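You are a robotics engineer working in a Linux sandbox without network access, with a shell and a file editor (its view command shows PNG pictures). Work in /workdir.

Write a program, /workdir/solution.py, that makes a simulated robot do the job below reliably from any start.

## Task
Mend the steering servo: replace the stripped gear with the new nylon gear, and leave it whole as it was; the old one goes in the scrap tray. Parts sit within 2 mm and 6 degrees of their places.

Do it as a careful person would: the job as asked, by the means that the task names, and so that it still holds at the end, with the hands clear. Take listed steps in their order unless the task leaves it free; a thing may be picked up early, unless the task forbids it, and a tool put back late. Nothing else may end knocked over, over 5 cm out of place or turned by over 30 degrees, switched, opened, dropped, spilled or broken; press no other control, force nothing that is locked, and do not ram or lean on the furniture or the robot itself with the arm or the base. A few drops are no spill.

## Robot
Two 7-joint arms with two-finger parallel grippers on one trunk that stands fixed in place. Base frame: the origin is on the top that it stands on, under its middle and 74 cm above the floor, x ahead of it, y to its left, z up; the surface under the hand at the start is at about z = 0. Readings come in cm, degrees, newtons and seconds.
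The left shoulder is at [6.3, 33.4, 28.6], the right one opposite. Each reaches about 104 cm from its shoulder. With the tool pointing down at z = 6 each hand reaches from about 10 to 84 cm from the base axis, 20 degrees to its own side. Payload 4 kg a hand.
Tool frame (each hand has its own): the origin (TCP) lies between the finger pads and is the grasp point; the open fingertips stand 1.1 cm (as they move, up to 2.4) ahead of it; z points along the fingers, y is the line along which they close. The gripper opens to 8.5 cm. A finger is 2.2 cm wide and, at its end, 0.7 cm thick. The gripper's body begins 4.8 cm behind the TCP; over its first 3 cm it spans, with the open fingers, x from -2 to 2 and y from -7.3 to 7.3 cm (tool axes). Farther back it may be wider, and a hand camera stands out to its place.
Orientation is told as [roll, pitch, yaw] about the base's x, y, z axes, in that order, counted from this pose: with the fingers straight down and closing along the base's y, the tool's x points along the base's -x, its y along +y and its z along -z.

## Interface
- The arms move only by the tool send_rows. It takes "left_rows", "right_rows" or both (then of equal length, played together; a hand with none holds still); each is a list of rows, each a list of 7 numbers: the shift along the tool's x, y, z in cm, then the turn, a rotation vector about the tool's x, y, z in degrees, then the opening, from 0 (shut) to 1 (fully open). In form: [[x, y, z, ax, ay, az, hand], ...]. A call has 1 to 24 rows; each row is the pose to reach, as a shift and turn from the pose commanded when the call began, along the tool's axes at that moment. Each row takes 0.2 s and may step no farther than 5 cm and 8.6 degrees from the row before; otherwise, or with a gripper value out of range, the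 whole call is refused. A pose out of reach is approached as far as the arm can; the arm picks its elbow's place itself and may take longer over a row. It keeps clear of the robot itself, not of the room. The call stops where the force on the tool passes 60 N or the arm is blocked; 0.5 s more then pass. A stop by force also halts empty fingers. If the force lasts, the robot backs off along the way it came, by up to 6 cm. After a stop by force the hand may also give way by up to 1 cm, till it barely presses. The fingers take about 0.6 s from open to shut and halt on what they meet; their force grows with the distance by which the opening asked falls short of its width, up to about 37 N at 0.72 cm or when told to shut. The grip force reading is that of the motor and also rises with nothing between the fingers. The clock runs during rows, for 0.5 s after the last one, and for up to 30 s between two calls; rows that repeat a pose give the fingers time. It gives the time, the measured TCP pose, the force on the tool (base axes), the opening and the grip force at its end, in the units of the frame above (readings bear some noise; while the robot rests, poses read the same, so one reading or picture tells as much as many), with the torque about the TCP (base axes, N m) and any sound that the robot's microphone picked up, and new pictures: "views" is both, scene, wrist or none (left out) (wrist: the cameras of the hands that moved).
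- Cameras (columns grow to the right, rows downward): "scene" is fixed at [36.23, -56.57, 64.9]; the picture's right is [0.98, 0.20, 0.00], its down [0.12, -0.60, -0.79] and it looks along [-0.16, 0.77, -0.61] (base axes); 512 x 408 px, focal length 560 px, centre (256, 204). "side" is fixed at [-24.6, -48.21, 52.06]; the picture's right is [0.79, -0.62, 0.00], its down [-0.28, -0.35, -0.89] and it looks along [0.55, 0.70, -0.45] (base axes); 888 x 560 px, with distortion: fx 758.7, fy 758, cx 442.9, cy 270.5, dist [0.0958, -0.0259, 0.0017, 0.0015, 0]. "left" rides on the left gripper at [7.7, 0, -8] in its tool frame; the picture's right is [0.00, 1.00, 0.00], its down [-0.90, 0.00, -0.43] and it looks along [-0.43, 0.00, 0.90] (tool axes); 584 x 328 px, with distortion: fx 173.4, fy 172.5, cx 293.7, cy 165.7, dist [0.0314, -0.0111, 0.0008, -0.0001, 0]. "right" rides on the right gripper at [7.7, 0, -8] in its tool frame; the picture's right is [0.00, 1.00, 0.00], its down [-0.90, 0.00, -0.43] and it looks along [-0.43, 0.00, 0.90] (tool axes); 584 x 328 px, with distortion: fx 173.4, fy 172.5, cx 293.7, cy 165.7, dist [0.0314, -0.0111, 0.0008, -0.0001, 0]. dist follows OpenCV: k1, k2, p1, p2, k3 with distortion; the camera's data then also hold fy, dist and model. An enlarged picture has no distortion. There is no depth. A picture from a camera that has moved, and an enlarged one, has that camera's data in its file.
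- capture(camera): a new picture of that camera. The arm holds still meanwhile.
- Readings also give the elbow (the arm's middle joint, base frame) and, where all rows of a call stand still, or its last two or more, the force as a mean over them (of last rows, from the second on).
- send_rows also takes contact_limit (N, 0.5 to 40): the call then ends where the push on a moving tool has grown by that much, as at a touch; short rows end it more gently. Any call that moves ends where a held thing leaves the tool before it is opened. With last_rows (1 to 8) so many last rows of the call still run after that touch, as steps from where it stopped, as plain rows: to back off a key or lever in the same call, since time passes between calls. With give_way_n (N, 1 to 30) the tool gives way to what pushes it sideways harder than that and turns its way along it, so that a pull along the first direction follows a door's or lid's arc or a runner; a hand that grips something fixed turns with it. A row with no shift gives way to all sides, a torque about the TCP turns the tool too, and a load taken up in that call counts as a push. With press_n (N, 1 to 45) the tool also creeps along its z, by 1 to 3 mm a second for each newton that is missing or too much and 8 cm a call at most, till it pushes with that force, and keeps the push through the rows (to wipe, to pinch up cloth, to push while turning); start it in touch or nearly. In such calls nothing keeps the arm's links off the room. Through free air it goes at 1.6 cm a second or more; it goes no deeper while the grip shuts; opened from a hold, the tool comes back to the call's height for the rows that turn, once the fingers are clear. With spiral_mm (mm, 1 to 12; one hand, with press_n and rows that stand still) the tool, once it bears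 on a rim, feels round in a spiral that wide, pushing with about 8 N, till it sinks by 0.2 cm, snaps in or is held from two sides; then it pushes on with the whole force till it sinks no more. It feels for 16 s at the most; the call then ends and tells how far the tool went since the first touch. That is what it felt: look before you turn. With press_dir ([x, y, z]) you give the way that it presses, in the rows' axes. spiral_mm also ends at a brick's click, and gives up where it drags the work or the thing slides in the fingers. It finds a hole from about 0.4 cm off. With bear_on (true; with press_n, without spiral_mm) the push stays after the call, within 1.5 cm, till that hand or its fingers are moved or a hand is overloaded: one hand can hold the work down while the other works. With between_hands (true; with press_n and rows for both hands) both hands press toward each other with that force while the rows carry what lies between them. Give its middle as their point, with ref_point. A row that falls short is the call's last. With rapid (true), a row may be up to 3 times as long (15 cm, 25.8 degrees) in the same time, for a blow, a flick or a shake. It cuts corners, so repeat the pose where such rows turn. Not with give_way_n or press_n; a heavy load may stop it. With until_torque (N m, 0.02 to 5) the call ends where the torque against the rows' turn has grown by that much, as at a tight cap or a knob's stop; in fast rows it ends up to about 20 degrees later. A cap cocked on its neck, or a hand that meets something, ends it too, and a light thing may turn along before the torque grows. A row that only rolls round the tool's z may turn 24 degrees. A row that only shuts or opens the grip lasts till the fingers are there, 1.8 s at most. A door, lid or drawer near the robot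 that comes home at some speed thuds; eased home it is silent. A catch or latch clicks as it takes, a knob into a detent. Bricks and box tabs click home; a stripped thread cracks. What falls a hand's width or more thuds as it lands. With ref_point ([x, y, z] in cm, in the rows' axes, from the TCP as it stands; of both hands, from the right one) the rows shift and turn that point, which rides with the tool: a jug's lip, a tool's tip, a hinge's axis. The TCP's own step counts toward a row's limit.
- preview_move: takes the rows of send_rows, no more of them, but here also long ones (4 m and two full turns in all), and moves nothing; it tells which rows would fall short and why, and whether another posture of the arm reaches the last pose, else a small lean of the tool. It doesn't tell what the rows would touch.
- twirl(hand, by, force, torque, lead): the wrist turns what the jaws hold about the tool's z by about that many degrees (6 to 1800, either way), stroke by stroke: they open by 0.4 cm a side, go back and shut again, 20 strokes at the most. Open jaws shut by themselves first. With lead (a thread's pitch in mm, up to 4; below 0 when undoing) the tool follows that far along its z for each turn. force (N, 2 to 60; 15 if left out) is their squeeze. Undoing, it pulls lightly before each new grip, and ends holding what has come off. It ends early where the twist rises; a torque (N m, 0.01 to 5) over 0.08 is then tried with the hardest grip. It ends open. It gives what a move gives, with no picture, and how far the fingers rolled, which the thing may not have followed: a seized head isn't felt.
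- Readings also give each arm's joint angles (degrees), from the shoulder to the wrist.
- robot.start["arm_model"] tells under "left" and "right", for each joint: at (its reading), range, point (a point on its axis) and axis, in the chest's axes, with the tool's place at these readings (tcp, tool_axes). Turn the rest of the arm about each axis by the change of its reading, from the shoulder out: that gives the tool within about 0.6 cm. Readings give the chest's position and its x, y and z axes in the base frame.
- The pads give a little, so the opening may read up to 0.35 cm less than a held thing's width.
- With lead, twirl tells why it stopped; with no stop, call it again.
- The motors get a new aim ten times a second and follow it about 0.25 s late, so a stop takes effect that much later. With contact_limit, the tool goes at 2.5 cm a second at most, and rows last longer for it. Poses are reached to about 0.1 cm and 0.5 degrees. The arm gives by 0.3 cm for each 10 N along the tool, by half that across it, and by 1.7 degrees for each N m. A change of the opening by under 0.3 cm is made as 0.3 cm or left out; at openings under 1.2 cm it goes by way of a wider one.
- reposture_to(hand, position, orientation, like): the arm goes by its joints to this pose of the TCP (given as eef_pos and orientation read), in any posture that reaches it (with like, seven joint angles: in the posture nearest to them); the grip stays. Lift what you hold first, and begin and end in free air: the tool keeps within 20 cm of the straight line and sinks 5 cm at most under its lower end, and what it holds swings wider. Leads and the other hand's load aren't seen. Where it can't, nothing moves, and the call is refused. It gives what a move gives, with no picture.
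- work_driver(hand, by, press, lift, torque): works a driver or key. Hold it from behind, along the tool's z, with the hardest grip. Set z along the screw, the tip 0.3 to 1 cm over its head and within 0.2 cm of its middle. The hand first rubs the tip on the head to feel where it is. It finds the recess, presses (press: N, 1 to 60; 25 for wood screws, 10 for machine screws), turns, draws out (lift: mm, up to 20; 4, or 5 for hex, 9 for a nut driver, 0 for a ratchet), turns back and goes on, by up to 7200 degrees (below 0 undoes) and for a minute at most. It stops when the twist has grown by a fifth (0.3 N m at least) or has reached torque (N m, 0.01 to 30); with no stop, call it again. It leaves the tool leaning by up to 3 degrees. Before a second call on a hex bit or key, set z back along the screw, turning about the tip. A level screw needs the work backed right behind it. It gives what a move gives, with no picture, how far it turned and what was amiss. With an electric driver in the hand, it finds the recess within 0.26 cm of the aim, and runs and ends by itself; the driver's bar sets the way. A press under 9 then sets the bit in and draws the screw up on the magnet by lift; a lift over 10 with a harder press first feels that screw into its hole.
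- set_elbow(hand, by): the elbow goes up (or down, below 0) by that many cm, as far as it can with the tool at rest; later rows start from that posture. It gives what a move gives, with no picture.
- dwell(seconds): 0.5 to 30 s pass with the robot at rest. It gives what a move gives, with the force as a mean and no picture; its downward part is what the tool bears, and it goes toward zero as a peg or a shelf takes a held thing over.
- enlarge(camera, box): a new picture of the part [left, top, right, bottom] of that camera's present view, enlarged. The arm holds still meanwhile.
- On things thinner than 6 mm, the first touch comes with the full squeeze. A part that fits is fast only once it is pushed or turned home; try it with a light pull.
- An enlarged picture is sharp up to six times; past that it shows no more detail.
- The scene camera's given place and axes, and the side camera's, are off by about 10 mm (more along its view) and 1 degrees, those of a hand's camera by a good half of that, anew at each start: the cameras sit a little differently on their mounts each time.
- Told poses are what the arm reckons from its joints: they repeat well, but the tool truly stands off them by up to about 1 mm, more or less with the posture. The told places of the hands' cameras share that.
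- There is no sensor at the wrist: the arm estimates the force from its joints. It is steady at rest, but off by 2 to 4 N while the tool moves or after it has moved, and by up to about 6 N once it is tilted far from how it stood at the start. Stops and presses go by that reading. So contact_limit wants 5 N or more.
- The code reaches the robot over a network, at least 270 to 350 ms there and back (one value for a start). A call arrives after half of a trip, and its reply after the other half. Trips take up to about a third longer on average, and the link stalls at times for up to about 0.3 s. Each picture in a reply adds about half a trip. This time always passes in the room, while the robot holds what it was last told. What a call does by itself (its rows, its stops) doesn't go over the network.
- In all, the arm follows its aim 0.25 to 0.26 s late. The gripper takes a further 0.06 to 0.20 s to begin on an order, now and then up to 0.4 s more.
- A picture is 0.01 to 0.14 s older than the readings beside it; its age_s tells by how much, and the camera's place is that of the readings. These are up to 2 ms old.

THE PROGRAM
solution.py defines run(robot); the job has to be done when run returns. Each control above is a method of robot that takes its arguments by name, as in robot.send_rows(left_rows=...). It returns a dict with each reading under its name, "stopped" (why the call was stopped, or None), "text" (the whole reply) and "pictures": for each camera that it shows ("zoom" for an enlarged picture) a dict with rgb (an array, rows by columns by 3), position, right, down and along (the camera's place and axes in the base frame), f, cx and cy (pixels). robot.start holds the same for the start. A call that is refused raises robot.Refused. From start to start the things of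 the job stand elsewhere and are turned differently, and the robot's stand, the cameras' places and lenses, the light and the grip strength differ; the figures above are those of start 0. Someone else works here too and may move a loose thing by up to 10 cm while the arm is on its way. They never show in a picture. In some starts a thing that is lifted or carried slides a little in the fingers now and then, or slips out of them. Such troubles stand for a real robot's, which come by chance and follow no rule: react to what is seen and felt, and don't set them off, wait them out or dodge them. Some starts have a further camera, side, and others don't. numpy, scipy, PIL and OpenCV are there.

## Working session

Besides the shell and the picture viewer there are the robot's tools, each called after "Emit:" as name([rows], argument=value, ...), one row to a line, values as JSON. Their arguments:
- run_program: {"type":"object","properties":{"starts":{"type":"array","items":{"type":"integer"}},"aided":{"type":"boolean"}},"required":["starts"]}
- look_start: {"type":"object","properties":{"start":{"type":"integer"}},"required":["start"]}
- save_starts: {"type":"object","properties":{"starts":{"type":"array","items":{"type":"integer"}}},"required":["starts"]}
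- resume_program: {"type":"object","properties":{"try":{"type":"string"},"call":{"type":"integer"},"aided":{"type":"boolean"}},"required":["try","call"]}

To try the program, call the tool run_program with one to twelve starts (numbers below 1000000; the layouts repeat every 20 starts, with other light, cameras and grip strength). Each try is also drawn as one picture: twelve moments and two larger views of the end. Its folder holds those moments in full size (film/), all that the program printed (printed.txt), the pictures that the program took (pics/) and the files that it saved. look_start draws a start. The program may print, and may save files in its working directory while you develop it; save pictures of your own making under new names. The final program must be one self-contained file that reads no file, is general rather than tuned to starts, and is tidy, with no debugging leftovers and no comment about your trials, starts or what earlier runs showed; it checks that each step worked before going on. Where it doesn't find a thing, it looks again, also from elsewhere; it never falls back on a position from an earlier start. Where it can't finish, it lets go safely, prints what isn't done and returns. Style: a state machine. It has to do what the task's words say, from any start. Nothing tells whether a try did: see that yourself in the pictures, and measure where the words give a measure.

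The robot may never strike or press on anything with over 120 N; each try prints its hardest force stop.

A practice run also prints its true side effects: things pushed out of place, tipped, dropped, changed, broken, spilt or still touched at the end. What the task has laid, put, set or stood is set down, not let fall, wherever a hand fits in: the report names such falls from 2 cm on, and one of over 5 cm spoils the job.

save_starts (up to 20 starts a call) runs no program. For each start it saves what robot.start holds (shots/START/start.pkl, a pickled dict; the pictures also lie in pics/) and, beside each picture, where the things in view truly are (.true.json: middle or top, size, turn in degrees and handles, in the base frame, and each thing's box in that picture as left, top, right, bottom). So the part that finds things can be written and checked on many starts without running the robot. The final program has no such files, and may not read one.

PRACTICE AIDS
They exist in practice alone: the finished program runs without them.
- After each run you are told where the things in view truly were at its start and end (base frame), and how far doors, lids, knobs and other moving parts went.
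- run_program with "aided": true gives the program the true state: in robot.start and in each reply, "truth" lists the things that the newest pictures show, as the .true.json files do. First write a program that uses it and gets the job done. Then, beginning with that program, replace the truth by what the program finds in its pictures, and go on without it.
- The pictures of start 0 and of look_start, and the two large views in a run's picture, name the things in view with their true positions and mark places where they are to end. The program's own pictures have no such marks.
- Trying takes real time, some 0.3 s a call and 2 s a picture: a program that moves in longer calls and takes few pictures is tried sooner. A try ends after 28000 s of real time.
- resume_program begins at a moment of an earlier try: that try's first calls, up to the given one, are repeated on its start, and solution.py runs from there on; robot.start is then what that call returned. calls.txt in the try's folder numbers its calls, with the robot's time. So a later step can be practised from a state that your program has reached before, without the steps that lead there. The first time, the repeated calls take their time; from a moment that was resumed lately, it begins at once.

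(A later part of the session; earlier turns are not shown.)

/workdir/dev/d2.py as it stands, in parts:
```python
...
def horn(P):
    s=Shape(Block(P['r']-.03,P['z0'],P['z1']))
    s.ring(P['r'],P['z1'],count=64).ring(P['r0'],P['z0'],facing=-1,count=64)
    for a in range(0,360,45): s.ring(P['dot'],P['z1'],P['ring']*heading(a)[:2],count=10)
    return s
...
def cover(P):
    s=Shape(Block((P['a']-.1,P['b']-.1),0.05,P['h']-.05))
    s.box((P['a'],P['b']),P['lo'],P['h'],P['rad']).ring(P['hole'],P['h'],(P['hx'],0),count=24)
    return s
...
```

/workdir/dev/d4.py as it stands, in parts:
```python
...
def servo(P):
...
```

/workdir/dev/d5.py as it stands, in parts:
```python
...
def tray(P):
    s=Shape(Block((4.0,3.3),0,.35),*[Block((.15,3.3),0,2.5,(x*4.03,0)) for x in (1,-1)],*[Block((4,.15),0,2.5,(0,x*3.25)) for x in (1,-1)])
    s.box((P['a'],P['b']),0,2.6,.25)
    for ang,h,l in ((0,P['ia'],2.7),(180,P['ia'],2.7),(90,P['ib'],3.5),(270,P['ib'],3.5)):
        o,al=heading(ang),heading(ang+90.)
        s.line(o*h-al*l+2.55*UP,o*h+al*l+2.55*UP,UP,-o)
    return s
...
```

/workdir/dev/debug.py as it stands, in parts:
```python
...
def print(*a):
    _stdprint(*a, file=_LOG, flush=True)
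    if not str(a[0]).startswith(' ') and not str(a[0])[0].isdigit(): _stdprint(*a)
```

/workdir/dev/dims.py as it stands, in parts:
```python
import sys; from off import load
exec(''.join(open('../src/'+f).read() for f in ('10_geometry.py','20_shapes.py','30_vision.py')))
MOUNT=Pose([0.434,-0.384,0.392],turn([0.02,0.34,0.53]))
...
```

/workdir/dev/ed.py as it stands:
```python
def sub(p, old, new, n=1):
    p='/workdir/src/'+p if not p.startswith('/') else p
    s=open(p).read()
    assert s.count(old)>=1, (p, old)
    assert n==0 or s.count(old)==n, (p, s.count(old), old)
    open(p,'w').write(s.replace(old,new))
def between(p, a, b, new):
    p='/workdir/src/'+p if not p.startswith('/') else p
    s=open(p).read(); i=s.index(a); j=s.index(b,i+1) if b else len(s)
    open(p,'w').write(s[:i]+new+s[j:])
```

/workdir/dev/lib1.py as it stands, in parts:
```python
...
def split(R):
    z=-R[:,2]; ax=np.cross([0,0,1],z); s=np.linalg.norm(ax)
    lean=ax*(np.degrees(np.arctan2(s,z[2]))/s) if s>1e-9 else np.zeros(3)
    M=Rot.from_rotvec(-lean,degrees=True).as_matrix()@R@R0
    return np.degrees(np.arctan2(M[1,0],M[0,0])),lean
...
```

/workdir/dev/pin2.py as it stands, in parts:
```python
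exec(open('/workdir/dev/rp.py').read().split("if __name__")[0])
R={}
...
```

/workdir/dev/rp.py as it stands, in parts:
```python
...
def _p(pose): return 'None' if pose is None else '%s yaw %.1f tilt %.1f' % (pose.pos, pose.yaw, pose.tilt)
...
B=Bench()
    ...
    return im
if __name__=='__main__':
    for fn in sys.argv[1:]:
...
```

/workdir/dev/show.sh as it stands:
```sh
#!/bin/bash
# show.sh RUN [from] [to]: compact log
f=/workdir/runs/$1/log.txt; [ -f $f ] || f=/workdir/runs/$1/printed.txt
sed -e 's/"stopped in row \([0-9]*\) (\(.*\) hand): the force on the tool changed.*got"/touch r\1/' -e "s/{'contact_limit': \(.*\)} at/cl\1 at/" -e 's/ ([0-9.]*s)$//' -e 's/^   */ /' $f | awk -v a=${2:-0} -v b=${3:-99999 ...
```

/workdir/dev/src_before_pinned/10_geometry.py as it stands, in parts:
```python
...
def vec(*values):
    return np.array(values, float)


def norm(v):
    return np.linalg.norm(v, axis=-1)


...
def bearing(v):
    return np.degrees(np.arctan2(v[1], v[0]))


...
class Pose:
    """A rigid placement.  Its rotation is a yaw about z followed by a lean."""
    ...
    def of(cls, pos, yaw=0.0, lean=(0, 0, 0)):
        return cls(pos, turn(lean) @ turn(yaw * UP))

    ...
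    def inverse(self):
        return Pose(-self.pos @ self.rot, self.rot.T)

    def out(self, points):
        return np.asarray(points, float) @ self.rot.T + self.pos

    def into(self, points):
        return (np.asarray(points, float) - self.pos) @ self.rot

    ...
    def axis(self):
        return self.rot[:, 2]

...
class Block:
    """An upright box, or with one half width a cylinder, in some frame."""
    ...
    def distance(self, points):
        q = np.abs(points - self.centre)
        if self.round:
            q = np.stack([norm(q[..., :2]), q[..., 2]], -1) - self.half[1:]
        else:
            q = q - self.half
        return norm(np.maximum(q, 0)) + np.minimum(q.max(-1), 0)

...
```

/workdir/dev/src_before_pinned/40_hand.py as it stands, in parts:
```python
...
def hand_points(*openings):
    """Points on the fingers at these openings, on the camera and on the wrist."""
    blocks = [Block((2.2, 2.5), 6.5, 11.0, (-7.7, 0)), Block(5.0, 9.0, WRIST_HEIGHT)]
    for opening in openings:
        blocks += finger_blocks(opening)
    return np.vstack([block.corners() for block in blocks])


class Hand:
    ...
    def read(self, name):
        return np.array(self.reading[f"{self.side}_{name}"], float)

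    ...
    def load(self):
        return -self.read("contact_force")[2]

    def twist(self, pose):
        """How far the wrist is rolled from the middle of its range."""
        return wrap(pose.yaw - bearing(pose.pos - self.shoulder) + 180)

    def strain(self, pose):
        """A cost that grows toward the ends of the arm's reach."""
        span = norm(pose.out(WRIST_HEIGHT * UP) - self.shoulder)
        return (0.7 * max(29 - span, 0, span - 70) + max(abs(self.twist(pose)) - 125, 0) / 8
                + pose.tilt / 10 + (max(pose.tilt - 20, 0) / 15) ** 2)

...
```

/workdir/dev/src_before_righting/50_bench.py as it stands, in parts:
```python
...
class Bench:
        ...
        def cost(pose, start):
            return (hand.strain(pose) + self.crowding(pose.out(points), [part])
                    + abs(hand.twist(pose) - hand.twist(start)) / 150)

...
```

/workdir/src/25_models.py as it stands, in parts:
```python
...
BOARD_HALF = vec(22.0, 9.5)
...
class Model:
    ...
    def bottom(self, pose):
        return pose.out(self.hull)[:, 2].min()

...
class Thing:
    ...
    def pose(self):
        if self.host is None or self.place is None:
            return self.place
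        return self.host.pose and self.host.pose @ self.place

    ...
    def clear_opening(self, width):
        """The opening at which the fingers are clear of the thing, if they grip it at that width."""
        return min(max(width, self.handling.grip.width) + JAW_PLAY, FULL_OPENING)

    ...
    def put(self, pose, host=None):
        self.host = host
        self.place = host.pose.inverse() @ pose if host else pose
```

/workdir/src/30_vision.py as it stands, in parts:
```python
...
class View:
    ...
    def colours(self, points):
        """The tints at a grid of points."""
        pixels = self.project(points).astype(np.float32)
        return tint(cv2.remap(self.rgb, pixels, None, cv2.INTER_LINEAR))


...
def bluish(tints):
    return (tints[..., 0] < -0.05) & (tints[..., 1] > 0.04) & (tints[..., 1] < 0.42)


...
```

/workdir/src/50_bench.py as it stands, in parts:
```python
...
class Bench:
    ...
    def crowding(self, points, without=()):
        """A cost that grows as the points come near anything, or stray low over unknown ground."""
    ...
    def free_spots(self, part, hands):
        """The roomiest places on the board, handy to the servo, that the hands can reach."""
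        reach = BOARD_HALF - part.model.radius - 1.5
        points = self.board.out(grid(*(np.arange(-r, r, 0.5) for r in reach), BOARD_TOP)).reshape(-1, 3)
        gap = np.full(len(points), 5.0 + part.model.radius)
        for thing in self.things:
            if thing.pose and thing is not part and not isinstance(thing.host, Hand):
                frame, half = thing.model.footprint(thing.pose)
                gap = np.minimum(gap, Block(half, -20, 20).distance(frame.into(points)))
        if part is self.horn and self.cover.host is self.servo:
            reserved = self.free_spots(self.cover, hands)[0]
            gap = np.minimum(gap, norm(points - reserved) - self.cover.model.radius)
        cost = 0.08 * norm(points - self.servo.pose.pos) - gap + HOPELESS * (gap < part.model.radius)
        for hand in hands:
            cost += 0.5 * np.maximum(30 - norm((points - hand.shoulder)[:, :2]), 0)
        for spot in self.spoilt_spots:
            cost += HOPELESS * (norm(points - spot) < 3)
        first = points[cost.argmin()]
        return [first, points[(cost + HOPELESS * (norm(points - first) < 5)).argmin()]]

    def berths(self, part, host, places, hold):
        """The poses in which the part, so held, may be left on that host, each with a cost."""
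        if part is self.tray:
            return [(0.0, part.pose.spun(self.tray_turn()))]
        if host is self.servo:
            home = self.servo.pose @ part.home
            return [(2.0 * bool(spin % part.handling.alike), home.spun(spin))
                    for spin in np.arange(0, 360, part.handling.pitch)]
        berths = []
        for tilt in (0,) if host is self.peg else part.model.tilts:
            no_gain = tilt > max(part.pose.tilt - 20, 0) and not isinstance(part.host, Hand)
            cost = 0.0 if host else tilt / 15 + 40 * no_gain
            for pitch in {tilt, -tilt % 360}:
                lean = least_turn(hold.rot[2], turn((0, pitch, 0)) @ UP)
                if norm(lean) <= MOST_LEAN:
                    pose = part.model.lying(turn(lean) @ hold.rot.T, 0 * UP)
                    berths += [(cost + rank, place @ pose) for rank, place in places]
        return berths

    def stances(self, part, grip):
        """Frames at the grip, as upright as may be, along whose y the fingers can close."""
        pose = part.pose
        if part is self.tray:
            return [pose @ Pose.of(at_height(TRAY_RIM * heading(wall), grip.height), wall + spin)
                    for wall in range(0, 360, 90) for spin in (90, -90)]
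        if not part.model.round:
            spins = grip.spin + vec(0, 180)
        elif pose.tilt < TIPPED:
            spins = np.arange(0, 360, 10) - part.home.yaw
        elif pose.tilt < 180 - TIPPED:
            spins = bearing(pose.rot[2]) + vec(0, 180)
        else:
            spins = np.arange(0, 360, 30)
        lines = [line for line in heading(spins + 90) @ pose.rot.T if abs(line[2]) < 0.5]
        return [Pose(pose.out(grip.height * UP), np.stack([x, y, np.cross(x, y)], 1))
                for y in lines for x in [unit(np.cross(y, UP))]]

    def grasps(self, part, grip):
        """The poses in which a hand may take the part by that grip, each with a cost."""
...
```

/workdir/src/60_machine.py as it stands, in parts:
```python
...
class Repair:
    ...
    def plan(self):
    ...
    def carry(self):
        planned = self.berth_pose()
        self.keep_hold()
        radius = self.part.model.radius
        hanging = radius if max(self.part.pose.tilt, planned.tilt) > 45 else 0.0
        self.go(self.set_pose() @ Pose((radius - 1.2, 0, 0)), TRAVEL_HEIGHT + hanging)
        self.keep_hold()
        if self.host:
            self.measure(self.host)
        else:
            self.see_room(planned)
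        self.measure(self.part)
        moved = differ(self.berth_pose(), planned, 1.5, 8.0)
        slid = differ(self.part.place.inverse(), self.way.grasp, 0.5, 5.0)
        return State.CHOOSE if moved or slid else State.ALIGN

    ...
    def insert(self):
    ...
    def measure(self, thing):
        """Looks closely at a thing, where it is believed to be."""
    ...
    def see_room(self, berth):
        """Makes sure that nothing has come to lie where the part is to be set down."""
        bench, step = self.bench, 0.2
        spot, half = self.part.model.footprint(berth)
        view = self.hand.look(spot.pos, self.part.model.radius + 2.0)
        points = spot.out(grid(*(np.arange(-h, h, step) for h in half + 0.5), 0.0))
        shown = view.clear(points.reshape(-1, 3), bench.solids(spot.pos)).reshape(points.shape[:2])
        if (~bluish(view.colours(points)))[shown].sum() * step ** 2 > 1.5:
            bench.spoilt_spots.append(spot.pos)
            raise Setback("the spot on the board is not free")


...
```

View /tmp/m.png

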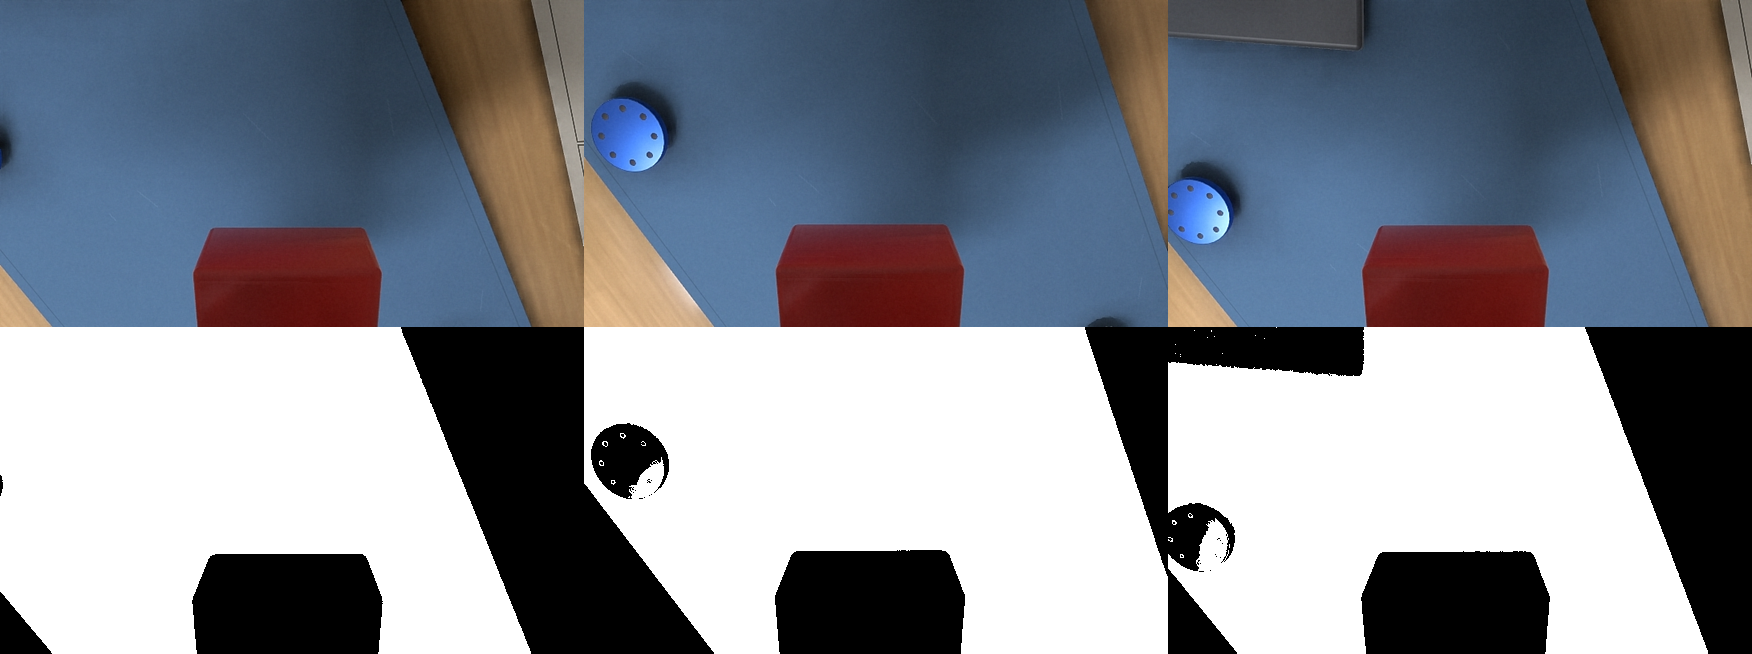

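```bash
cd /workdir && dev/show.sh 027_start103 | grep -A14 DROP | cut -c1-300;  dev/show.sh 027_start103 | tail -42 | grep -v "mount\|n=3" | cut -c1-200; echo; dev/show.sh 027_start120 | grep -A30 DROP | cut -c1-300; dev/show.sh 027_start120 | tail -60 | grep -v "mount\|n=3" | cut -c1-200
```

```text
DROP ('servo horn', None)
 93.4 CARRY right servo horn -> None
CARRY: the servo horn left the fingers
 93.4 RECOVER right servo horn -> None
 TRUE steering servo [27.1, -4.2, 4.2] -137.0 0; nylon gear [20.5, 4.1, 1.9] 105.0 0; gear cover [27.3, -4.1, 6.5] -137.0 0; blue servo horn [19.4, 9.5, 0.9] -132.0 55; leaflet [45.3, -14.7, 13.3] -139.0 0;
 93.4 SEARCH right servo horn -> None
 L023 n=47 share 0.65 [23.95  8.37  1.72] yaw -116.2 tilt 59.8
 L024 n=47 share 0.47 [18.94  8.15  0.4 ] yaw 167.7 tilt 49.8
 106.8 PLAN right gear cover -> None
 grasp [27.32 -4.1   7.98] yaw -137.4 tilt 0.0 berth [26.5  5.4  1.1] yaw 160.0 tilt 0.0 goal [26.5  5.4  3.9] yaw 160.0 tilt 0.0 lift 0.0
 106.8 APPROACH right gear cover -> None
 L025 n=1 share 0.73 [27.18 -4.25  1.1 ] yaw -137.6 tilt 0.0
 L026 n=1 share 0.88 [27.34 -4.12  5.2 ] yaw -137.3 tilt 1.1
 gear cover in servo: [-0.19 -0.01  4.08] yaw 0.3 tilt 0.0 
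 115.3 GRASP right gear cover -> None
 send {'press_n': 26, 'press_dir': [-0.006454696163193449, -0.0027544913625220566, 0.99997537453418]} at [27.31 -4.17  7.93] err [-0.02  0.   -0.07] F [-3.2 -4.8 26.9] w 3.46 ['heard: snap']
 send {'press_n': 2, 'press_dir': [-0.006454696163193449, -0.0027544913625220566, 0.99997537453418]} at [27.31 -4.17  7.93] err [-0.02  0.   -0.07] F [-0.1  0.   2.3] w 3.46 
 354.4 RELEASE right gear cover -> servo
 L068 n=1 share 0.69 [27.18 -4.22  1.1 ] yaw -137.0 tilt 0.0
 L069 n=1 share 0.88 [27.35 -4.07  5.21] yaw -137.0 tilt 1.2
 gear cover in servo: [-0.21  0.    4.08] yaw 0.1 tilt 0.0 
 359.1 PLAN right servo horn -> servo
 359.1 SWAP right servo horn -> servo
 6.8 CALIBRATE left servo horn -> servo
 399.7 PLAN left servo horn -> servo
 399.7 SWAP left servo horn -> servo
 365.5 SEARCH right servo horn -> servo
 L085 n=47 share 0.79 [19.53  9.93  0.44] yaw -29.3 tilt 54.9
 419.3 PLAN right servo horn -> servo
 419.3 SWAP right servo horn -> servo
 412.4 PLAN left servo horn -> servo
PLAN: there is no way to move the servo horn
 412.4 ABANDON left servo horn -> servo
 TRUE steering servo [27.1, -4.2, 4.2] -137.0 0; nylon gear [27.1, -4.2, 6.3] 103.0 0; output gear [25.9, -5.4, 7.1] -137.0 0; gear cover [27.3, -4.1, 6.5] -137.0 0; blue servo horn [19.4, 9.5, 0.9] -
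 412.4 WITHDRAW left servo horn -> servo
 412.4 REPORT left servo horn -> servo
Not done: the servo horn is not in the servo

DROP ('gear cover', None)
 136.8 CARRY right gear cover -> None
CARRY: the gear cover left the fingers
 136.8 RECOVER right gear cover -> None
 TRUE steering servo [27.3, 9.7, 4.2] -100.0 0; brass gear [27.6, 11.4, 6.0] -100.0 0; nylon gear [23.6, -11.6, 1.9] -4.0 0; output gear [27.0, 8.0, 7.1] -100.0 0; gear cover [38.5, 15.8, 1.3] -92.0 180; blue servo horn 
 136.8 SEARCH right gear cover -> None
 L028 n=360 share 0.66 [27.37 10.29  3.51] yaw -13.0 tilt 178.3
 L029 n=360 share 0.74 [38.73 15.79  2.49] yaw -130.2 tilt 178.7
 151.7 PLAN right output gear -> peg
 grasp [26.96  7.68  8.57] yaw -100.4 tilt 0.0 berth [23.29 -4.79  1.6 ] yaw -100.0 tilt 0.0 goal [23.22 -5.18  4.67] yaw -100.0 tilt 0.0 lift 0.0
 151.7 APPROACH right output gear -> peg
 L030 n=1 share 0.65 [27.47  9.66  1.1 ] yaw -100.3 tilt 0.0
 L031 n=1 share 0.83 [27.15  7.99  5.57] yaw -96.8 tilt 0.3
 output gear in servo: [ 1.73 -0.02  4.4 ] yaw 3.4 tilt 0.0 
 159.4 GRASP right output gear -> peg
 send cl6.0 at [27.07  7.59  8.53] err [-0.02  0.01 -0.03] F [2.8 0.1 1.1] w 3.4 
 171.1 CARRY right output gear -> peg
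 L032 n=1 share 0.84 [23.33 -4.82  1.1 ] yaw -4.2 tilt 0.0
 L033 n=1 share 0.73 [23.3  -4.77 10.85] yaw -99.9 tilt 0.4
 output gear in hand: [-0.34  0.08 -3.1 ] yaw 0.4 tilt 0.3 [ 0.15  0.22 -0.  ]
 174.5 ALIGN right output gear -> peg
 L034 n=1 share 0.78 [23.31 -4.81  3.22] yaw -99.9 tilt 0.2
 output gear in hand: [-0.34  0.05 -3.05] yaw 0.4 tilt 0.3 [ 0.22  0.12 -0.  ]
 180.3 INSERT right output gear -> peg
 send cl6.0 at [23.19 -5.1   4.64] err [-0.03  0.04  0.61] F [ 1.3 -0.2  4.6] w 2.28 [touch r18]
 184.7 RELEASE right output gear -> peg
 L035 n=1 share 0.87 [23.36 -4.76  1.74] yaw -100.0 tilt 0.3
 output gear in peg: [0.01 0.02 0.5 ] yaw -100.0 tilt 0.0 
 190.0 PLAN right stripped gear -> scrap tray
 grasp [27.4   9.27  8.11] yaw -100.3 tilt 0.0 berth [14.38 -2.92  1.54] yaw -140.0 tilt 0.0 goal [14.07 -3.17  4.15] yaw -140.0 tilt 0.0 lift 0.0
 190.0 APPROACH right stripped gear -> scrap tray
 302.6 CARRY right output gear -> servo
 L065 n=1 share 0.60 [27.49  9.64  1.1 ] yaw -100.3 tilt 0.0
 L066 n=1 share 0.74 [27.12  8.04 11.04] yaw -96.9 tilt 0.6
 output gear in hand: [-0.47  0.07 -2.96] yaw 3.6 tilt 0.5 [ 0.45  0.19 -0.  ]
 306.0 ALIGN right output gear -> servo
 L067 n=1 share 0.73 [27.21  8.    7.48] yaw -96.9 tilt 0.1
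 output gear in hand: [-0.48  0.05 -2.95] yaw 3.6 tilt 0.5 [ 0.43  0.23 -0.  ]
 311.5 INSERT right output gear -> servo
 send cl6.0 at [27.08  7.52  9.79] err [-0.01 -0.    1.95] F [0.5 0.9 0.6] w 2.28 [touch r8]
 send {'press_n': 8, 'press_dir': [0.002930687294742748, 0.007890822508560267, 0.9999645723685006]} at [27.03  7.49  8.54] err [-0.06 -0.03 -1.25] F [-0.7  2.   2.2] w 2.28 
 send {'press_n': 2, 'press_dir': [0.002930687294742748, 0.007890822508560267, 0.9999645723685006]} at [27.04  7.49  8.52] err [-0.05 -0.03 -1.27] F [-0.8  2.   1.9] w 2.28 
 319.1 RELEASE right output gear -> servo
 L068 n=1 share 0.60 [27.47  9.62  1.1 ] yaw -100.5 tilt 0.0
 L069 n=1 share 0.76 [27.15  7.95  5.56] yaw -96.5 tilt 0.3
 output gear in servo: [ 1.72 -0.02  4.4 ] yaw 4.0 tilt 0.0 
 323.8 PLAN right gear cover -> servo
 323.8 SWAP right gear cover -> servo
 6.3 CALIBRATE left gear cover -> servo
 370.7 PLAN left gear cover -> servo
 370.7 SWAP left gear cover -> servo
 337.4 SEARCH right gear cover -> servo
 unreachable [38.76 15.77 20.  ] yaw -106.9 tilt 0.0
 unreachable [38.76 15.77 20.  ] yaw -93.4 tilt 0.0
 unreachable [38.76 15.77 20.  ] yaw -123.4 tilt 0.0
 unreachable [38.76 15.77 20.  ] yaw -63.4 tilt 0.0
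 unreachable [38.76 15.77 20.  ] yaw -153.4 tilt 0.0
 unreachable [38.76 15.77 20.  ] yaw -33.4 tilt 0.0
 unreachable [38.76 15.77 20.  ] yaw 176.6 tilt 0.0
 unreachable [38.76 15.77 20.  ] yaw -3.4 tilt 0.0
 unreachable [31.76 15.77 20.  ] yaw -100.9 tilt 0.0
 399.3 PLAN right gear cover -> servo
 399.3 SWAP right gear cover -> servo
 381.3 PLAN left gear cover -> servo
PLAN: there is no way to move the gear cover
 381.3 ABANDON left gear cover -> servo
 TRUE steering servo [27.3, 9.7, 4.2] -100.0 0; brass gear [27.6, 11.3, 6.0] -100.0 0; nylon gear [27.3, 9.7, 6.3] 20.0 0; output gear [27.0, 8.0, 7.1] -99.0 0; gear cover [38.5, 15.8, 1.3] -92.0 180;
 381.3 WITHDRAW left gear cover -> servo
 381.3 REPORT left gear cover -> servo
Not done: the gear cover is not in the servo; the servo horn is not in the servo
```

```bash
cd /workdir && python - <<'EOF'
import json,glob,numpy as np
for s in range(20):
    T={}
    for f in glob.glob('shots/%d/**/*.true.json'%s,recursive=True):
        d=json.load(open(f)); d=d if isinstance(d,list) else d.get('things',d)
        for x in d:
            if 'centre' in x: T[x['name']]=x
    L,Bd=T['leaflet'],T.get('repair board')
    if s==0: print(L,Bd)
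    a=np.radians(Bd['yaw']); R=np.array([[np.cos(a),np.sin(a)],[-np.sin(a),np.cos(a)]])
    print(s,np.round(R@(np.array(L['centre'][:2])-Bd['centre'][:2]),1),L['yaw']-Bd['yaw'],L.get('size'))
EOF
```

```text
{'name': 'leaflet', 'centre': [50.9, 12.0, 13.3], 'size': [42.0, 19.3, 26.5], 'yaw': -94.0, 'tilt': 0, 'foot_top_z': [0.0, 26.5], 'box': [-32, 49, 287, 253]} {'name': 'repair board', 'centre': [25.9, 6.4, 1.4], 'size': [44.0, 19.0, 2.7], 'yaw': -86.0, 'tilt': 0, 'foot_top_z': [0.0, 2.7], 'box': [-21, -33, 256, 44]}
0 [-3.8 25.3] -8.0 [42.0, 19.3, 26.5]
1 [-1.3 23.6] -5.0 [42.0, 19.3, 26.5]
2 [ 8.4 24.1] -8.0 [42.0, 19.3, 26.5]
3 [-1.4 23.7] -7.0 [42.0, 19.3, 26.5]
4 [-6.5 27.3] 5.0 [42.0, 19.3, 26.5]
5 [-0.1 24.1] 4.0 [42.0, 19.3, 26.5]
6 [ 2.3 25.4] 0.0 [42.0, 19.3, 26.5]
7 [ 1.3 23.8] 2.0 [42.0, 19.3, 26.5]
8 [-10.6  25.3] 10.0 [42.0, 19.3, 26.5]
9 [-5.3 25.8] 10.0 [42.0, 19.3, 26.5]
10 [ 3.2 23.4] 0.0 [42.0, 19.3, 26.5]
11 [ 6.4 24.9] -8.0 [42.0, 19.3, 26.5]
12 [ 4.6 25.8] -14.0 [42.0, 19.3, 26.5]
13 [ 4.6 25.6] -9.0 [42.0, 19.3, 26.5]
14 [-2.8 22.2] 2.0 [42.0, 19.3, 26.5]
15 [ 0.5 22.6] -2.0 [42.0, 19.3, 26.5]
16 [ 9.1 25.9] -13.0 [42.0, 19.3, 26.5]
17 [ 0.4 24. ] 4.0 [42.0, 19.3, 26.5]
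18 [-5.2 27.5] 7.0 [42.0, 19.3, 26.5]
19 [-3.5 26.5] -5.0 [42.0, 19.3, 26.5]
```

```bash
cd /workdir && cat > dev/plan103.py <<'EOF'
exec(open('/workdir/dev/rp.py').read().split("if __name__")[0])
class R: start=pickle.load(open('/workdir/shots/3/start.pkl','rb'))
B.board=Pose.of((26.7,0.1,0),-132); B.servo.put(Pose.of((27.18,-4.22,1.1),-137)); B.tray.put(Pose.of((35.3,6.8,1.1),30)); B.peg.put(Pose((16.8,-5.7,1.1)))
B.nylon.put(B.servo.pose@Pose((0,0,4.4)),B.servo); B.stripped.put(Pose((35.3,6.8,1.6)),B.tray)
B.horn.put(load('runs/027_start103/L085.pkl')['result']); part=B.horn
for p in (B.cover,B.output,B.nylon): p.host,p.place=B.servo,p.home
def pitch(p): return np.degrees(np.arctan2(-p.rot[2,0],p.rot[2,2]))
print(_p(part.pose),B.board.into(part.middle),part.pose.axis@B.board.rot,part.model.bottom(part.pose))
hand=Hand(R,'right'); hand.reaches=lambda *a:True
for grip in (part.handling.grip,part.handling.spare):
    pts=hand_points(grip.width,part.clear_opening(grip.width))
    for c,g in B.grasps(part,grip):
        P=B.board.into(g.out(pts)); print('   w',grip.width,'lean %.0f yaw %.0f tilt %.0f hold tilt %.0f extra %.1f strain %.1f crowd %.1f twist %.0f'%(pitch(g),g.yaw,g.tilt,(part.pose.inverse()@g).tilt,c,hand.strain(g),B.crowding(g.out(pts),[part]),hand.twist(g)),'board gap %.2f'%Block(BOARD_HALF,0,1.1).distance(P).min())
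w=B.plan(hand,part,B.servo,[hand]) or B.plan(hand,part,None,[hand]); print(w and (w.width,_p(part.pose@w.grasp),_p(w.berth)))
EOF
python dev/plan103.py
```

```text
[19.53  9.93  0.44] yaw -29.3 tilt 54.9 [ -2.09 -11.61   0.8 ] [0.67 0.47 0.58] -0.13911326434718063
   w 2.58 lean -63 yaw 83 tilt 63 hold tilt 8 extra 0.5 strain 25.4 crowd 145.1 twist -168 board gap -0.39
   w 2.58 lean -56 yaw 83 tilt 56 hold tilt 1 extra 0.5 strain 22.3 crowd 126.7 twist -168 board gap -0.34
   w 2.58 lean -49 yaw 83 tilt 49 hold tilt 6 extra 0.6 strain 18.9 crowd 112.2 twist -169 board gap -0.29
   w 2.58 lean -42 yaw 83 tilt 42 hold tilt 13 extra 1.3 strain 15.3 crowd 106.4 twist -169 board gap -0.25
   w 2.58 lean -35 yaw 83 tilt 35 hold tilt 20 extra 1.2 strain 11.7 crowd 106.8 twist -168 board gap -0.21
   w 2.58 lean -28 yaw 83 tilt 28 hold tilt 27 extra 1.3 strain 8.5 crowd 106.8 twist -169 board gap -0.26
   w 2.58 lean -21 yaw 83 tilt 21 hold tilt 34 extra 1.5 strain 7.5 crowd 107.7 twist -169 board gap -0.31
   w 2.58 lean -14 yaw 83 tilt 14 hold tilt 41 extra 1.3 strain 6.8 crowd 107.6 twist -169 board gap -0.34
   w 2.58 lean -7 yaw 83 tilt 7 hold tilt 48 extra 0.9 strain 6.1 crowd 108.0 twist -169 board gap -0.32
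   w 2.58 lean -0 yaw 83 tilt 0 hold tilt 55 extra 0.9 strain 5.4 crowd 107.9 twist -169 board gap -0.41
   w 2.58 lean 7 yaw 83 tilt 7 hold tilt 62 extra 0.9 strain 6.2 crowd 109.0 twist -169 board gap -0.55
   w 2.58 lean 14 yaw 83 tilt 14 hold tilt 69 extra 0.0 strain 6.9 crowd 109.6 twist -169 board gap -0.44
   w 2.58 lean 21 yaw 83 tilt 21 hold tilt 76 extra 0.4 strain 7.6 crowd 109.0 twist -169 board gap -0.28
   w 2.58 lean 28 yaw 83 tilt 28 hold tilt 83 extra 0.5 strain 8.6 crowd 109.8 twist -169 board gap -0.43
   w 2.58 lean 35 yaw 83 tilt 35 hold tilt 90 extra 0.6 strain 10.0 crowd 110.2 twist -169 board gap -0.33
   w 2.58 lean 42 yaw 83 tilt 42 hold tilt 97 extra 0.6 strain 11.8 crowd 110.0 twist -169 board gap -0.23
   w 2.58 lean 49 yaw 83 tilt 49 hold tilt 104 extra 0.6 strain 14.1 crowd 110.2 twist -169 board gap -0.23
   w 2.58 lean 56 yaw 83 tilt 56 hold tilt 111 extra 0.5 strain 18.1 crowd 110.6 twist -169 board gap -0.29
   w 2.58 lean 63 yaw 83 tilt 63 hold tilt 118 extra 0.5 strain 23.1 crowd 111.0 twist -169 board gap -0.34
   w 2.58 lean -63 yaw -97 tilt 63 hold tilt 118 extra 0.5 strain 17.6 crowd 147.8 twist 11 board gap -0.34
   w 2.58 lean -56 yaw -97 tilt 56 hold tilt 111 extra 0.5 strain 12.6 crowd 128.2 twist 11 board gap -0.29
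   w 2.58 lean -49 yaw -97 tilt 49 hold tilt 104 extra 0.6 strain 8.6 crowd 114.5 twist 11 board gap -0.23
   w 2.58 lean -42 yaw -97 tilt 42 hold tilt 97 extra 0.6 strain 6.4 crowd 110.2 twist 11 board gap -0.23
   w 2.58 lean -35 yaw -97 tilt 35 hold tilt 90 extra 0.6 strain 4.5 crowd 110.5 twist 11 board gap -0.33
   w 2.58 lean -28 yaw -97 tilt 28 hold tilt 83 extra 0.5 strain 3.1 crowd 110.8 twist 11 board gap -0.43
   w 2.58 lean -21 yaw -97 tilt 21 hold tilt 76 extra 0.4 strain 2.1 crowd 109.4 twist 11 board gap -0.28
   w 2.58 lean -14 yaw -97 tilt 14 hold tilt 69 extra 0.0 strain 1.4 crowd 110.1 twist 11 board gap -0.44
   w 2.58 lean -7 yaw -97 tilt 7 hold tilt 62 extra 0.9 strain 0.7 crowd 109.5 twist 11 board gap -0.55
   w 2.58 lean -0 yaw -97 tilt 0 hold tilt 55 extra 0.9 strain 0.0 crowd 107.9 twist 11 board gap -0.41
   w 2.58 lean 7 yaw -97 tilt 7 hold tilt 48 extra 0.9 strain 0.7 crowd 108.0 twist 11 board gap -0.32
   w 2.58 lean 14 yaw -97 tilt 14 hold tilt 41 extra 1.3 strain 1.4 crowd 107.6 twist 11 board gap -0.34
   w 2.58 lean 21 yaw -97 tilt 21 hold tilt 34 extra 1.5 strain 2.1 crowd 107.7 twist 11 board gap -0.31
   w 2.58 lean 28 yaw -97 tilt 28 hold tilt 27 extra 1.3 strain 3.1 crowd 106.8 twist 11 board gap -0.26
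   w 2.58 lean 35 yaw -97 tilt 35 hold tilt 20 extra 1.2 strain 6.3 crowd 106.8 twist 12 board gap -0.21
   w 2.58 lean 42 yaw -97 tilt 42 hold tilt 13 extra 1.3 strain 9.8 crowd 106.4 twist 11 board gap -0.25
   w 2.58 lean 49 yaw -97 tilt 49 hold tilt 6 extra 0.6 strain 13.5 crowd 107.0 twist 11 board gap -0.29
   w 2.58 lean 56 yaw -97 tilt 56 hold tilt 1 extra 0.5 strain 16.9 crowd 107.2 twist 12 board gap -0.34
   w 2.58 lean 63 yaw -97 tilt 63 hold tilt 8 extra 0.5 strain 19.9 crowd 107.5 twist 12 board gap -0.39
None
```

```bash
cd /workdir && python - <<'EOF'
import sys; sys.path.insert(0,'/workdir/dev')
from ed import *
V,Bn,M='30_vision.py','50_bench.py','60_machine.py'
sub(Bn,"spins = bearing(pose.rot[2]) + vec(0, 180)","spins = bearing(pose.rot[2]) + vec(0, 15, -15, 30, -30, 180, 195, 165, 210, 150)")
sub(Bn,'''        if part is self.horn and self.cover.host is self.servo:
            reserved = self.free_spots(self.cover, hands)[0]
            gap = np.minimum(gap, norm(points - reserved) - self.cover.model.radius)
''','''        if part is self.horn and self.cover.host is self.servo:
            for reserved in self.free_spots(self.cover, hands)[:1]:
                gap = np.minimum(gap, norm(points - reserved) - self.cover.model.radius)
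''')
between(Bn,'''        cost = 0.08 * norm(points - self.servo.pose.pos)''','''    def berths(''','''        cost = 0.08 * norm(points - self.servo.pose.pos) - gap
        for hand in hands:
            cost += 0.5 * np.maximum(30 - norm((points - hand.shoulder)[:, :2]), 0)
        free, found = gap > part.model.radius, []
        for spot in self.spoilt_spots:
            free &= norm(points - spot) > 3
        while free.any() and len(found) < 2:
            found.append(points[free][cost[free].argmin()])
            free &= norm(points - found[-1]) > 5
        return found

''')
sub(M,'''            self.measure(self.host)
        else:
            self.see_room(planned)
        self.measure(self.part)
''','''            self.measure(self.host)
        self.measure(self.part)
        if not self.host:
            self.see_room(planned)
''')
sub(M,'''        if (~bluish(view.colours(points)))[shown].sum() * step ** 2 > 1.5:
''','''        taken = np.uint8(shown & ~bluish(view.colours(points)))
        if cv2.erode(taken, np.ones((3, 3)), borderValue=0).sum() * step ** 2 > 0.6:
''')
EOF
python dev/plan103.py | tail -1; time python dev/plantest.py | cut -c1-170; dev/show.sh 027_start102 | grep -A32 DROP | cut -c1-250;  dev/show.sh 027_start119 | tail -12 | cut -c1-350
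```

```text
(2.58, '[18.98  9.57  3.  ] yaw -89.3 tilt 18.5', '[20.42  2.75  2.19] yaw -107.8 tilt 78.0')
== servo horn tilt 180
  -> None w 1.28 pick pitch 56 z 3.94; place pitch -46 z 3.22 lift 0.6 tilt 78 at [47.96 24.5   2.32]; centre in hand [ 1.4  -0.   -0.21]  2.9s
  -> servo w 2.58 pick pitch 28 z 4.26; place pitch -21 z 10.75 lift 0.0 tilt 0 at [38.91 13.7   8.52]; centre in hand [ 0.4  -0.    0.27]  0.2s
== servo horn tilt 50
  -> servo w 2.58 pick pitch 28 z 3.95; place pitch -22 z 10.71 lift 0.0 tilt 0 at [38.91 13.7   8.52]; centre in hand [-0.    0.    0.46]  0.2s
== output gear tilt 115
  -> None w 2.30 pick pitch 42 z 2.84; place pitch -16 z 3.90 lift 0.0 tilt 57 at [47.62 24.3   2.47]; centre in hand [0.4 0.  0.6]  9.8s
  -> servo w 2.30 pick pitch 35 z 3.89; place pitch -22 z 8.59 lift 0.0 tilt 0 at [38.91 13.7   7.12]; centre in hand [0.   0.   0.44]  0.3s
== output gear tilt 180
  -> None w 2.30 pick pitch 35 z 4.54; place pitch -30 z 3.90 lift 0.0 tilt 115 at [47.62 24.3   2.2 ]; centre in hand [0.  0.  0.6]  4.1s
  -> None w 2.30 pick pitch 35 z 4.26; place pitch -24 z 3.70 lift 0.3 tilt 57 at [47.62 24.3   2.47]; centre in hand [0.75 0.   0.52]  9.9s
  -> servo w 2.30 pick pitch -35 z 4.26; place pitch 21 z 8.33 lift 0.0 tilt 0 at [38.91 13.7   7.12]; centre in hand [-0.75  0.    0.44]  0.3s
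== stripped gear tilt 138
  -> scrap tray w 2.30 pick pitch -0 z 4.03; place pitch 0 z 4.83 lift 0.0 tilt 138 at [24.   -3.    2.85]; centre in hand [ 0.   -0.    0.48]  5.8s
== stripped gear tilt 180
  -> scrap tray w 2.30 pick pitch -0 z 3.91; place pitch -0 z 4.71 lift 0.0 tilt 180 at [24.  -3.   2.7]; centre in hand [0.   0.   0.48]  1.9s
== nylon gear tilt 180
  -> None w 2.30 pick pitch -14 z 3.89; place pitch 28 z 3.84 lift 0.0 tilt 138 at [34.14  4.28  2.05]; centre in hand [-0.   -0.    0.45]  4.7s
  -> None w 2.30 pick pitch -42 z 3.81; place pitch 30 z 3.80 lift 0.0 tilt 66 at [34.14  4.28  2.38]; centre in hand [-0.4  -0.    0.48]  10.1s
  -> servo w 2.30 pick pitch -35 z 3.99; place pitch -1 z 8.12 lift 0.0 tilt 0 at [40.  15.   6.3]; centre in hand [-0.75 -0.    0.48]  0.4s
== nylon gear tilt 34
  -> servo w 2.30 pick pitch -14 z 4.15; place pitch 19 z 8.32 lift 0.0 tilt 0 at [40.  15.   6.3]; centre in hand [-0.    0.    0.15]  0.5s
== nylon gear tilt 90
  -> None w 2.30 pick pitch -7 z 4.26; place pitch 17 z 4.17 lift 0.0 tilt 66 at [34.14  4.28  2.38]; centre in hand [-0.   -0.    0.48]  6.5s
  -> servo w 2.30 pick pitch -35 z 3.99; place pitch -1 z 8.12 lift 0.0 tilt 0 at [40.  15.   6.3]; centre in hand [-0.75  0.    0.48]  0.4s
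== nylon gear tilt 0
  -> servo w 2.30 pick pitch -0 z 3.71; place pitch -0 z 8.11 lift 0.0 tilt 0 at [40.  15.   6.3]; centre in hand [-0.4  -0.    0.48]  0.5s
== gear cover tilt 180
  -> None w 3.50 pick pitch 42 z 3.75; place pitch -48 z 5.61 lift 0.0 tilt 90 at [34.29  2.71  5.11]; centre in hand [ 0.75 -0.    0.72]  2.0s
  -> None w 3.50 pick pitch 42 z 5.81; place pitch -48 z 3.77 lift 0.3 tilt 0 at [32.44  7.52  2.31]; centre in hand [-0.4 -0.   1. ]  3.5s
  -> servo w 3.50 pick pitch 0 z 3.90; place pitch 0 z 7.98 lift 0.0 tilt 0 at [40.13 15.15  6.38]; centre in hand [ 0.4 -0.   1. ]  0.0s
== gear cover tilt 90
  -> None w 8.02 pick pitch -35 z 2.99; place pitch 55 z 2.98 lift 0.3 tilt 0 at [34.29  2.71  2.31]; centre in hand [ 0.24 -0.    0.96]  3.4s
  -> servo w 3.50 pick pitch -0 z 3.90; place pitch -0 z 7.98 lift 0.0 tilt 0 at [40.13 15.15  6.38]; centre in hand [-0. -0.  1.]  0.0s
== gear cover tilt 0
  -> servo w 3.50 pick pitch -0 z 3.90; place pitch -0 z 7.98 lift 0.0 tilt 0 at [40.13 15.15  6.38]; centre in hand [-0.4  0.   1. ]  0.0s
DROP ('gear cover', None)
 137.4 CARRY right gear cover -> None
CARRY: the gear cover left the fingers
 137.4 RECOVER right gear cover -> None
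 TRUE steering servo [39.8, 14.8, 4.2] -132.0 0; brass gear [41.0, 16.0, 6.0] -133.0 0; nylon gear [30.4, 4.8, 1.9] 139.0 0; output gear [38.7, 13.5, 7.1] -132.0 0; gear cover [46.0, 28.4, 2.4] 81.0 180; blue servo horn 
 137.4 SEARCH right gear cover -> None
 L029 n=360 share 0.23 [48.08 14.42  1.12] yaw 50.7 tilt 0.5
 L030 n=360 share 0.47 [ 34.17 -15.6    0.  ] yaw 43.3 tilt 3.7
 send  at [41.96 22.76 28.97] err [0.19 0.65 0.99] F [-13.2 -13.8  -6.8] w 2.48 
 send  at [42.47 23.8  28.69] err [0.7  1.69 0.71] F [-23.5 -27.6  -1.8] w 2.48 
SEARCH: the right hand did not get where it was sent
 165.9 RECOVER right gear cover -> None
 TRUE steering servo [39.8, 14.8, 4.2] -132.0 0; brass gear [41.0, 16.0, 6.0] -133.0 0; nylon gear [30.4, 4.8, 1.9] 139.0 0; output gear [38.7, 13.5, 7.1] -132.0 0; gear cover [46.0, 28.4, 2.4] 81.0 180; blue servo horn 
 165.9 SEARCH right gear cover -> None
 send  at [43.62 12.31 27.73] err [-1.54 -2.56 -0.96] F [-0.4  0.1  0.9] w 2.48 
SEARCH: the right hand did not get where it was sent
 168.8 RECOVER right gear cover -> None
 TRUE steering servo [39.8, 14.8, 4.2] -132.0 0; brass gear [41.0, 16.0, 6.0] -133.0 0; nylon gear [30.4, 4.8, 1.9] 139.0 0; output gear [38.7, 13.5, 7.1] -132.0 0; gear cover [46.0, 28.4, 2.4] 81.0 180; blue servo horn 
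 168.8 SEARCH right gear cover -> None
 unreachable [48.66 20.93 20.  ] yaw -59.7 tilt 0.0
 L031 n=360 share 0.26 [45.67 20.87  1.1 ] yaw -42.3 tilt 2.1
 send  at [42.31 22.57 28.02] err [0.12 0.14 0.04] F [-5.2 -5.6 -2. ] w 2.48 
 L032 n=360 share 0.72 [46.09 28.56  3.59] yaw -10.1 tilt 179.0
 185.0 PLAN right output gear -> peg
 grasp [38.5  13.3   8.57] yaw -132.3 tilt 0.0 berth [26.25  4.13  1.6 ] yaw -120.0 tilt 0.0 goal [26.05  3.78  4.67] yaw -120.0 tilt 0.0 lift 0.0
 185.0 APPROACH right output gear -> peg
 L033 n=1 share 0.60 [39.89 14.85  1.1 ] yaw -132.3 tilt 0.0
 L034 n=1 share 0.82 [38.76 13.65  5.62] yaw -128.4 tilt 0.2
 output gear in servo: [ 1.7  -0.02  4.4 ] yaw 3.9 tilt 0.0 
 194.0 GRASP right output gear -> peg
 send cl6.0 at [38.41 13.25  8.51] err [-0.05 -0.01 -0.05] F [-1.7 -0.6  0.9] w 3.37 
 205.5 CARRY right output gear -> peg
 L035 n=1 share 0.85 [26.3  4.1  1.1] yaw -9.3 tilt 0.0
 L056 n=194 share 0.39 [25.75  1.05  6.41] yaw -125.3 tilt 81.1
 L057 n=124 share 0.42 [32.29 -4.64  2.33] yaw -104.2 tilt 79.8
 send  at [37.82 24.61 19.89] err [ 0.07 -0.04 -0.11] F [-0.9 -5.9 -1.2] w 1.25 
 L058 n=124 share 0.55 [45.32 24.16  2.45] yaw -52.5 tilt 82.8
SEARCH: the stripped gear is nowhere to be seen
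 338.3 ABANDON right stripped gear -> scrap tray
 TRUE steering servo [31.3, 14.4, 4.2] -138.0 0; brass gear [32.6, 15.6, 6.0] -138.0 0; nylon gear [19.0, 8.3, 1.9] -60.0 0; output gear [19.9, 2.0, 3.3] -143.0 0; gear cover [43.5, 11.7, 2.4] -148.0 180; blue servo horn
 338.3 WITHDRAW right stripped gear -> scrap tray
 send  at [37.92 24.9  21.62] err [ 0.15  0.26 -6.38] F [-0.9 -0.1  0. ] w 1.25 ['stopped in row 6 (right hand): the arm was blocked (hand on the other arm); the commanded pose is now the measured one']
WITHDRAW: the right hand did not get where it was sent
 342.6 REPORT right stripped gear -> scrap tray
Not done: the stripped gear is not in the scrap tray; the nylon gear is not in the servo; the output gear is not in the servo; the gear cover is not in the servo; the servo horn is not in the servo
real	1m7.745s
user	1m7.790s
sys	0m0.098s
```

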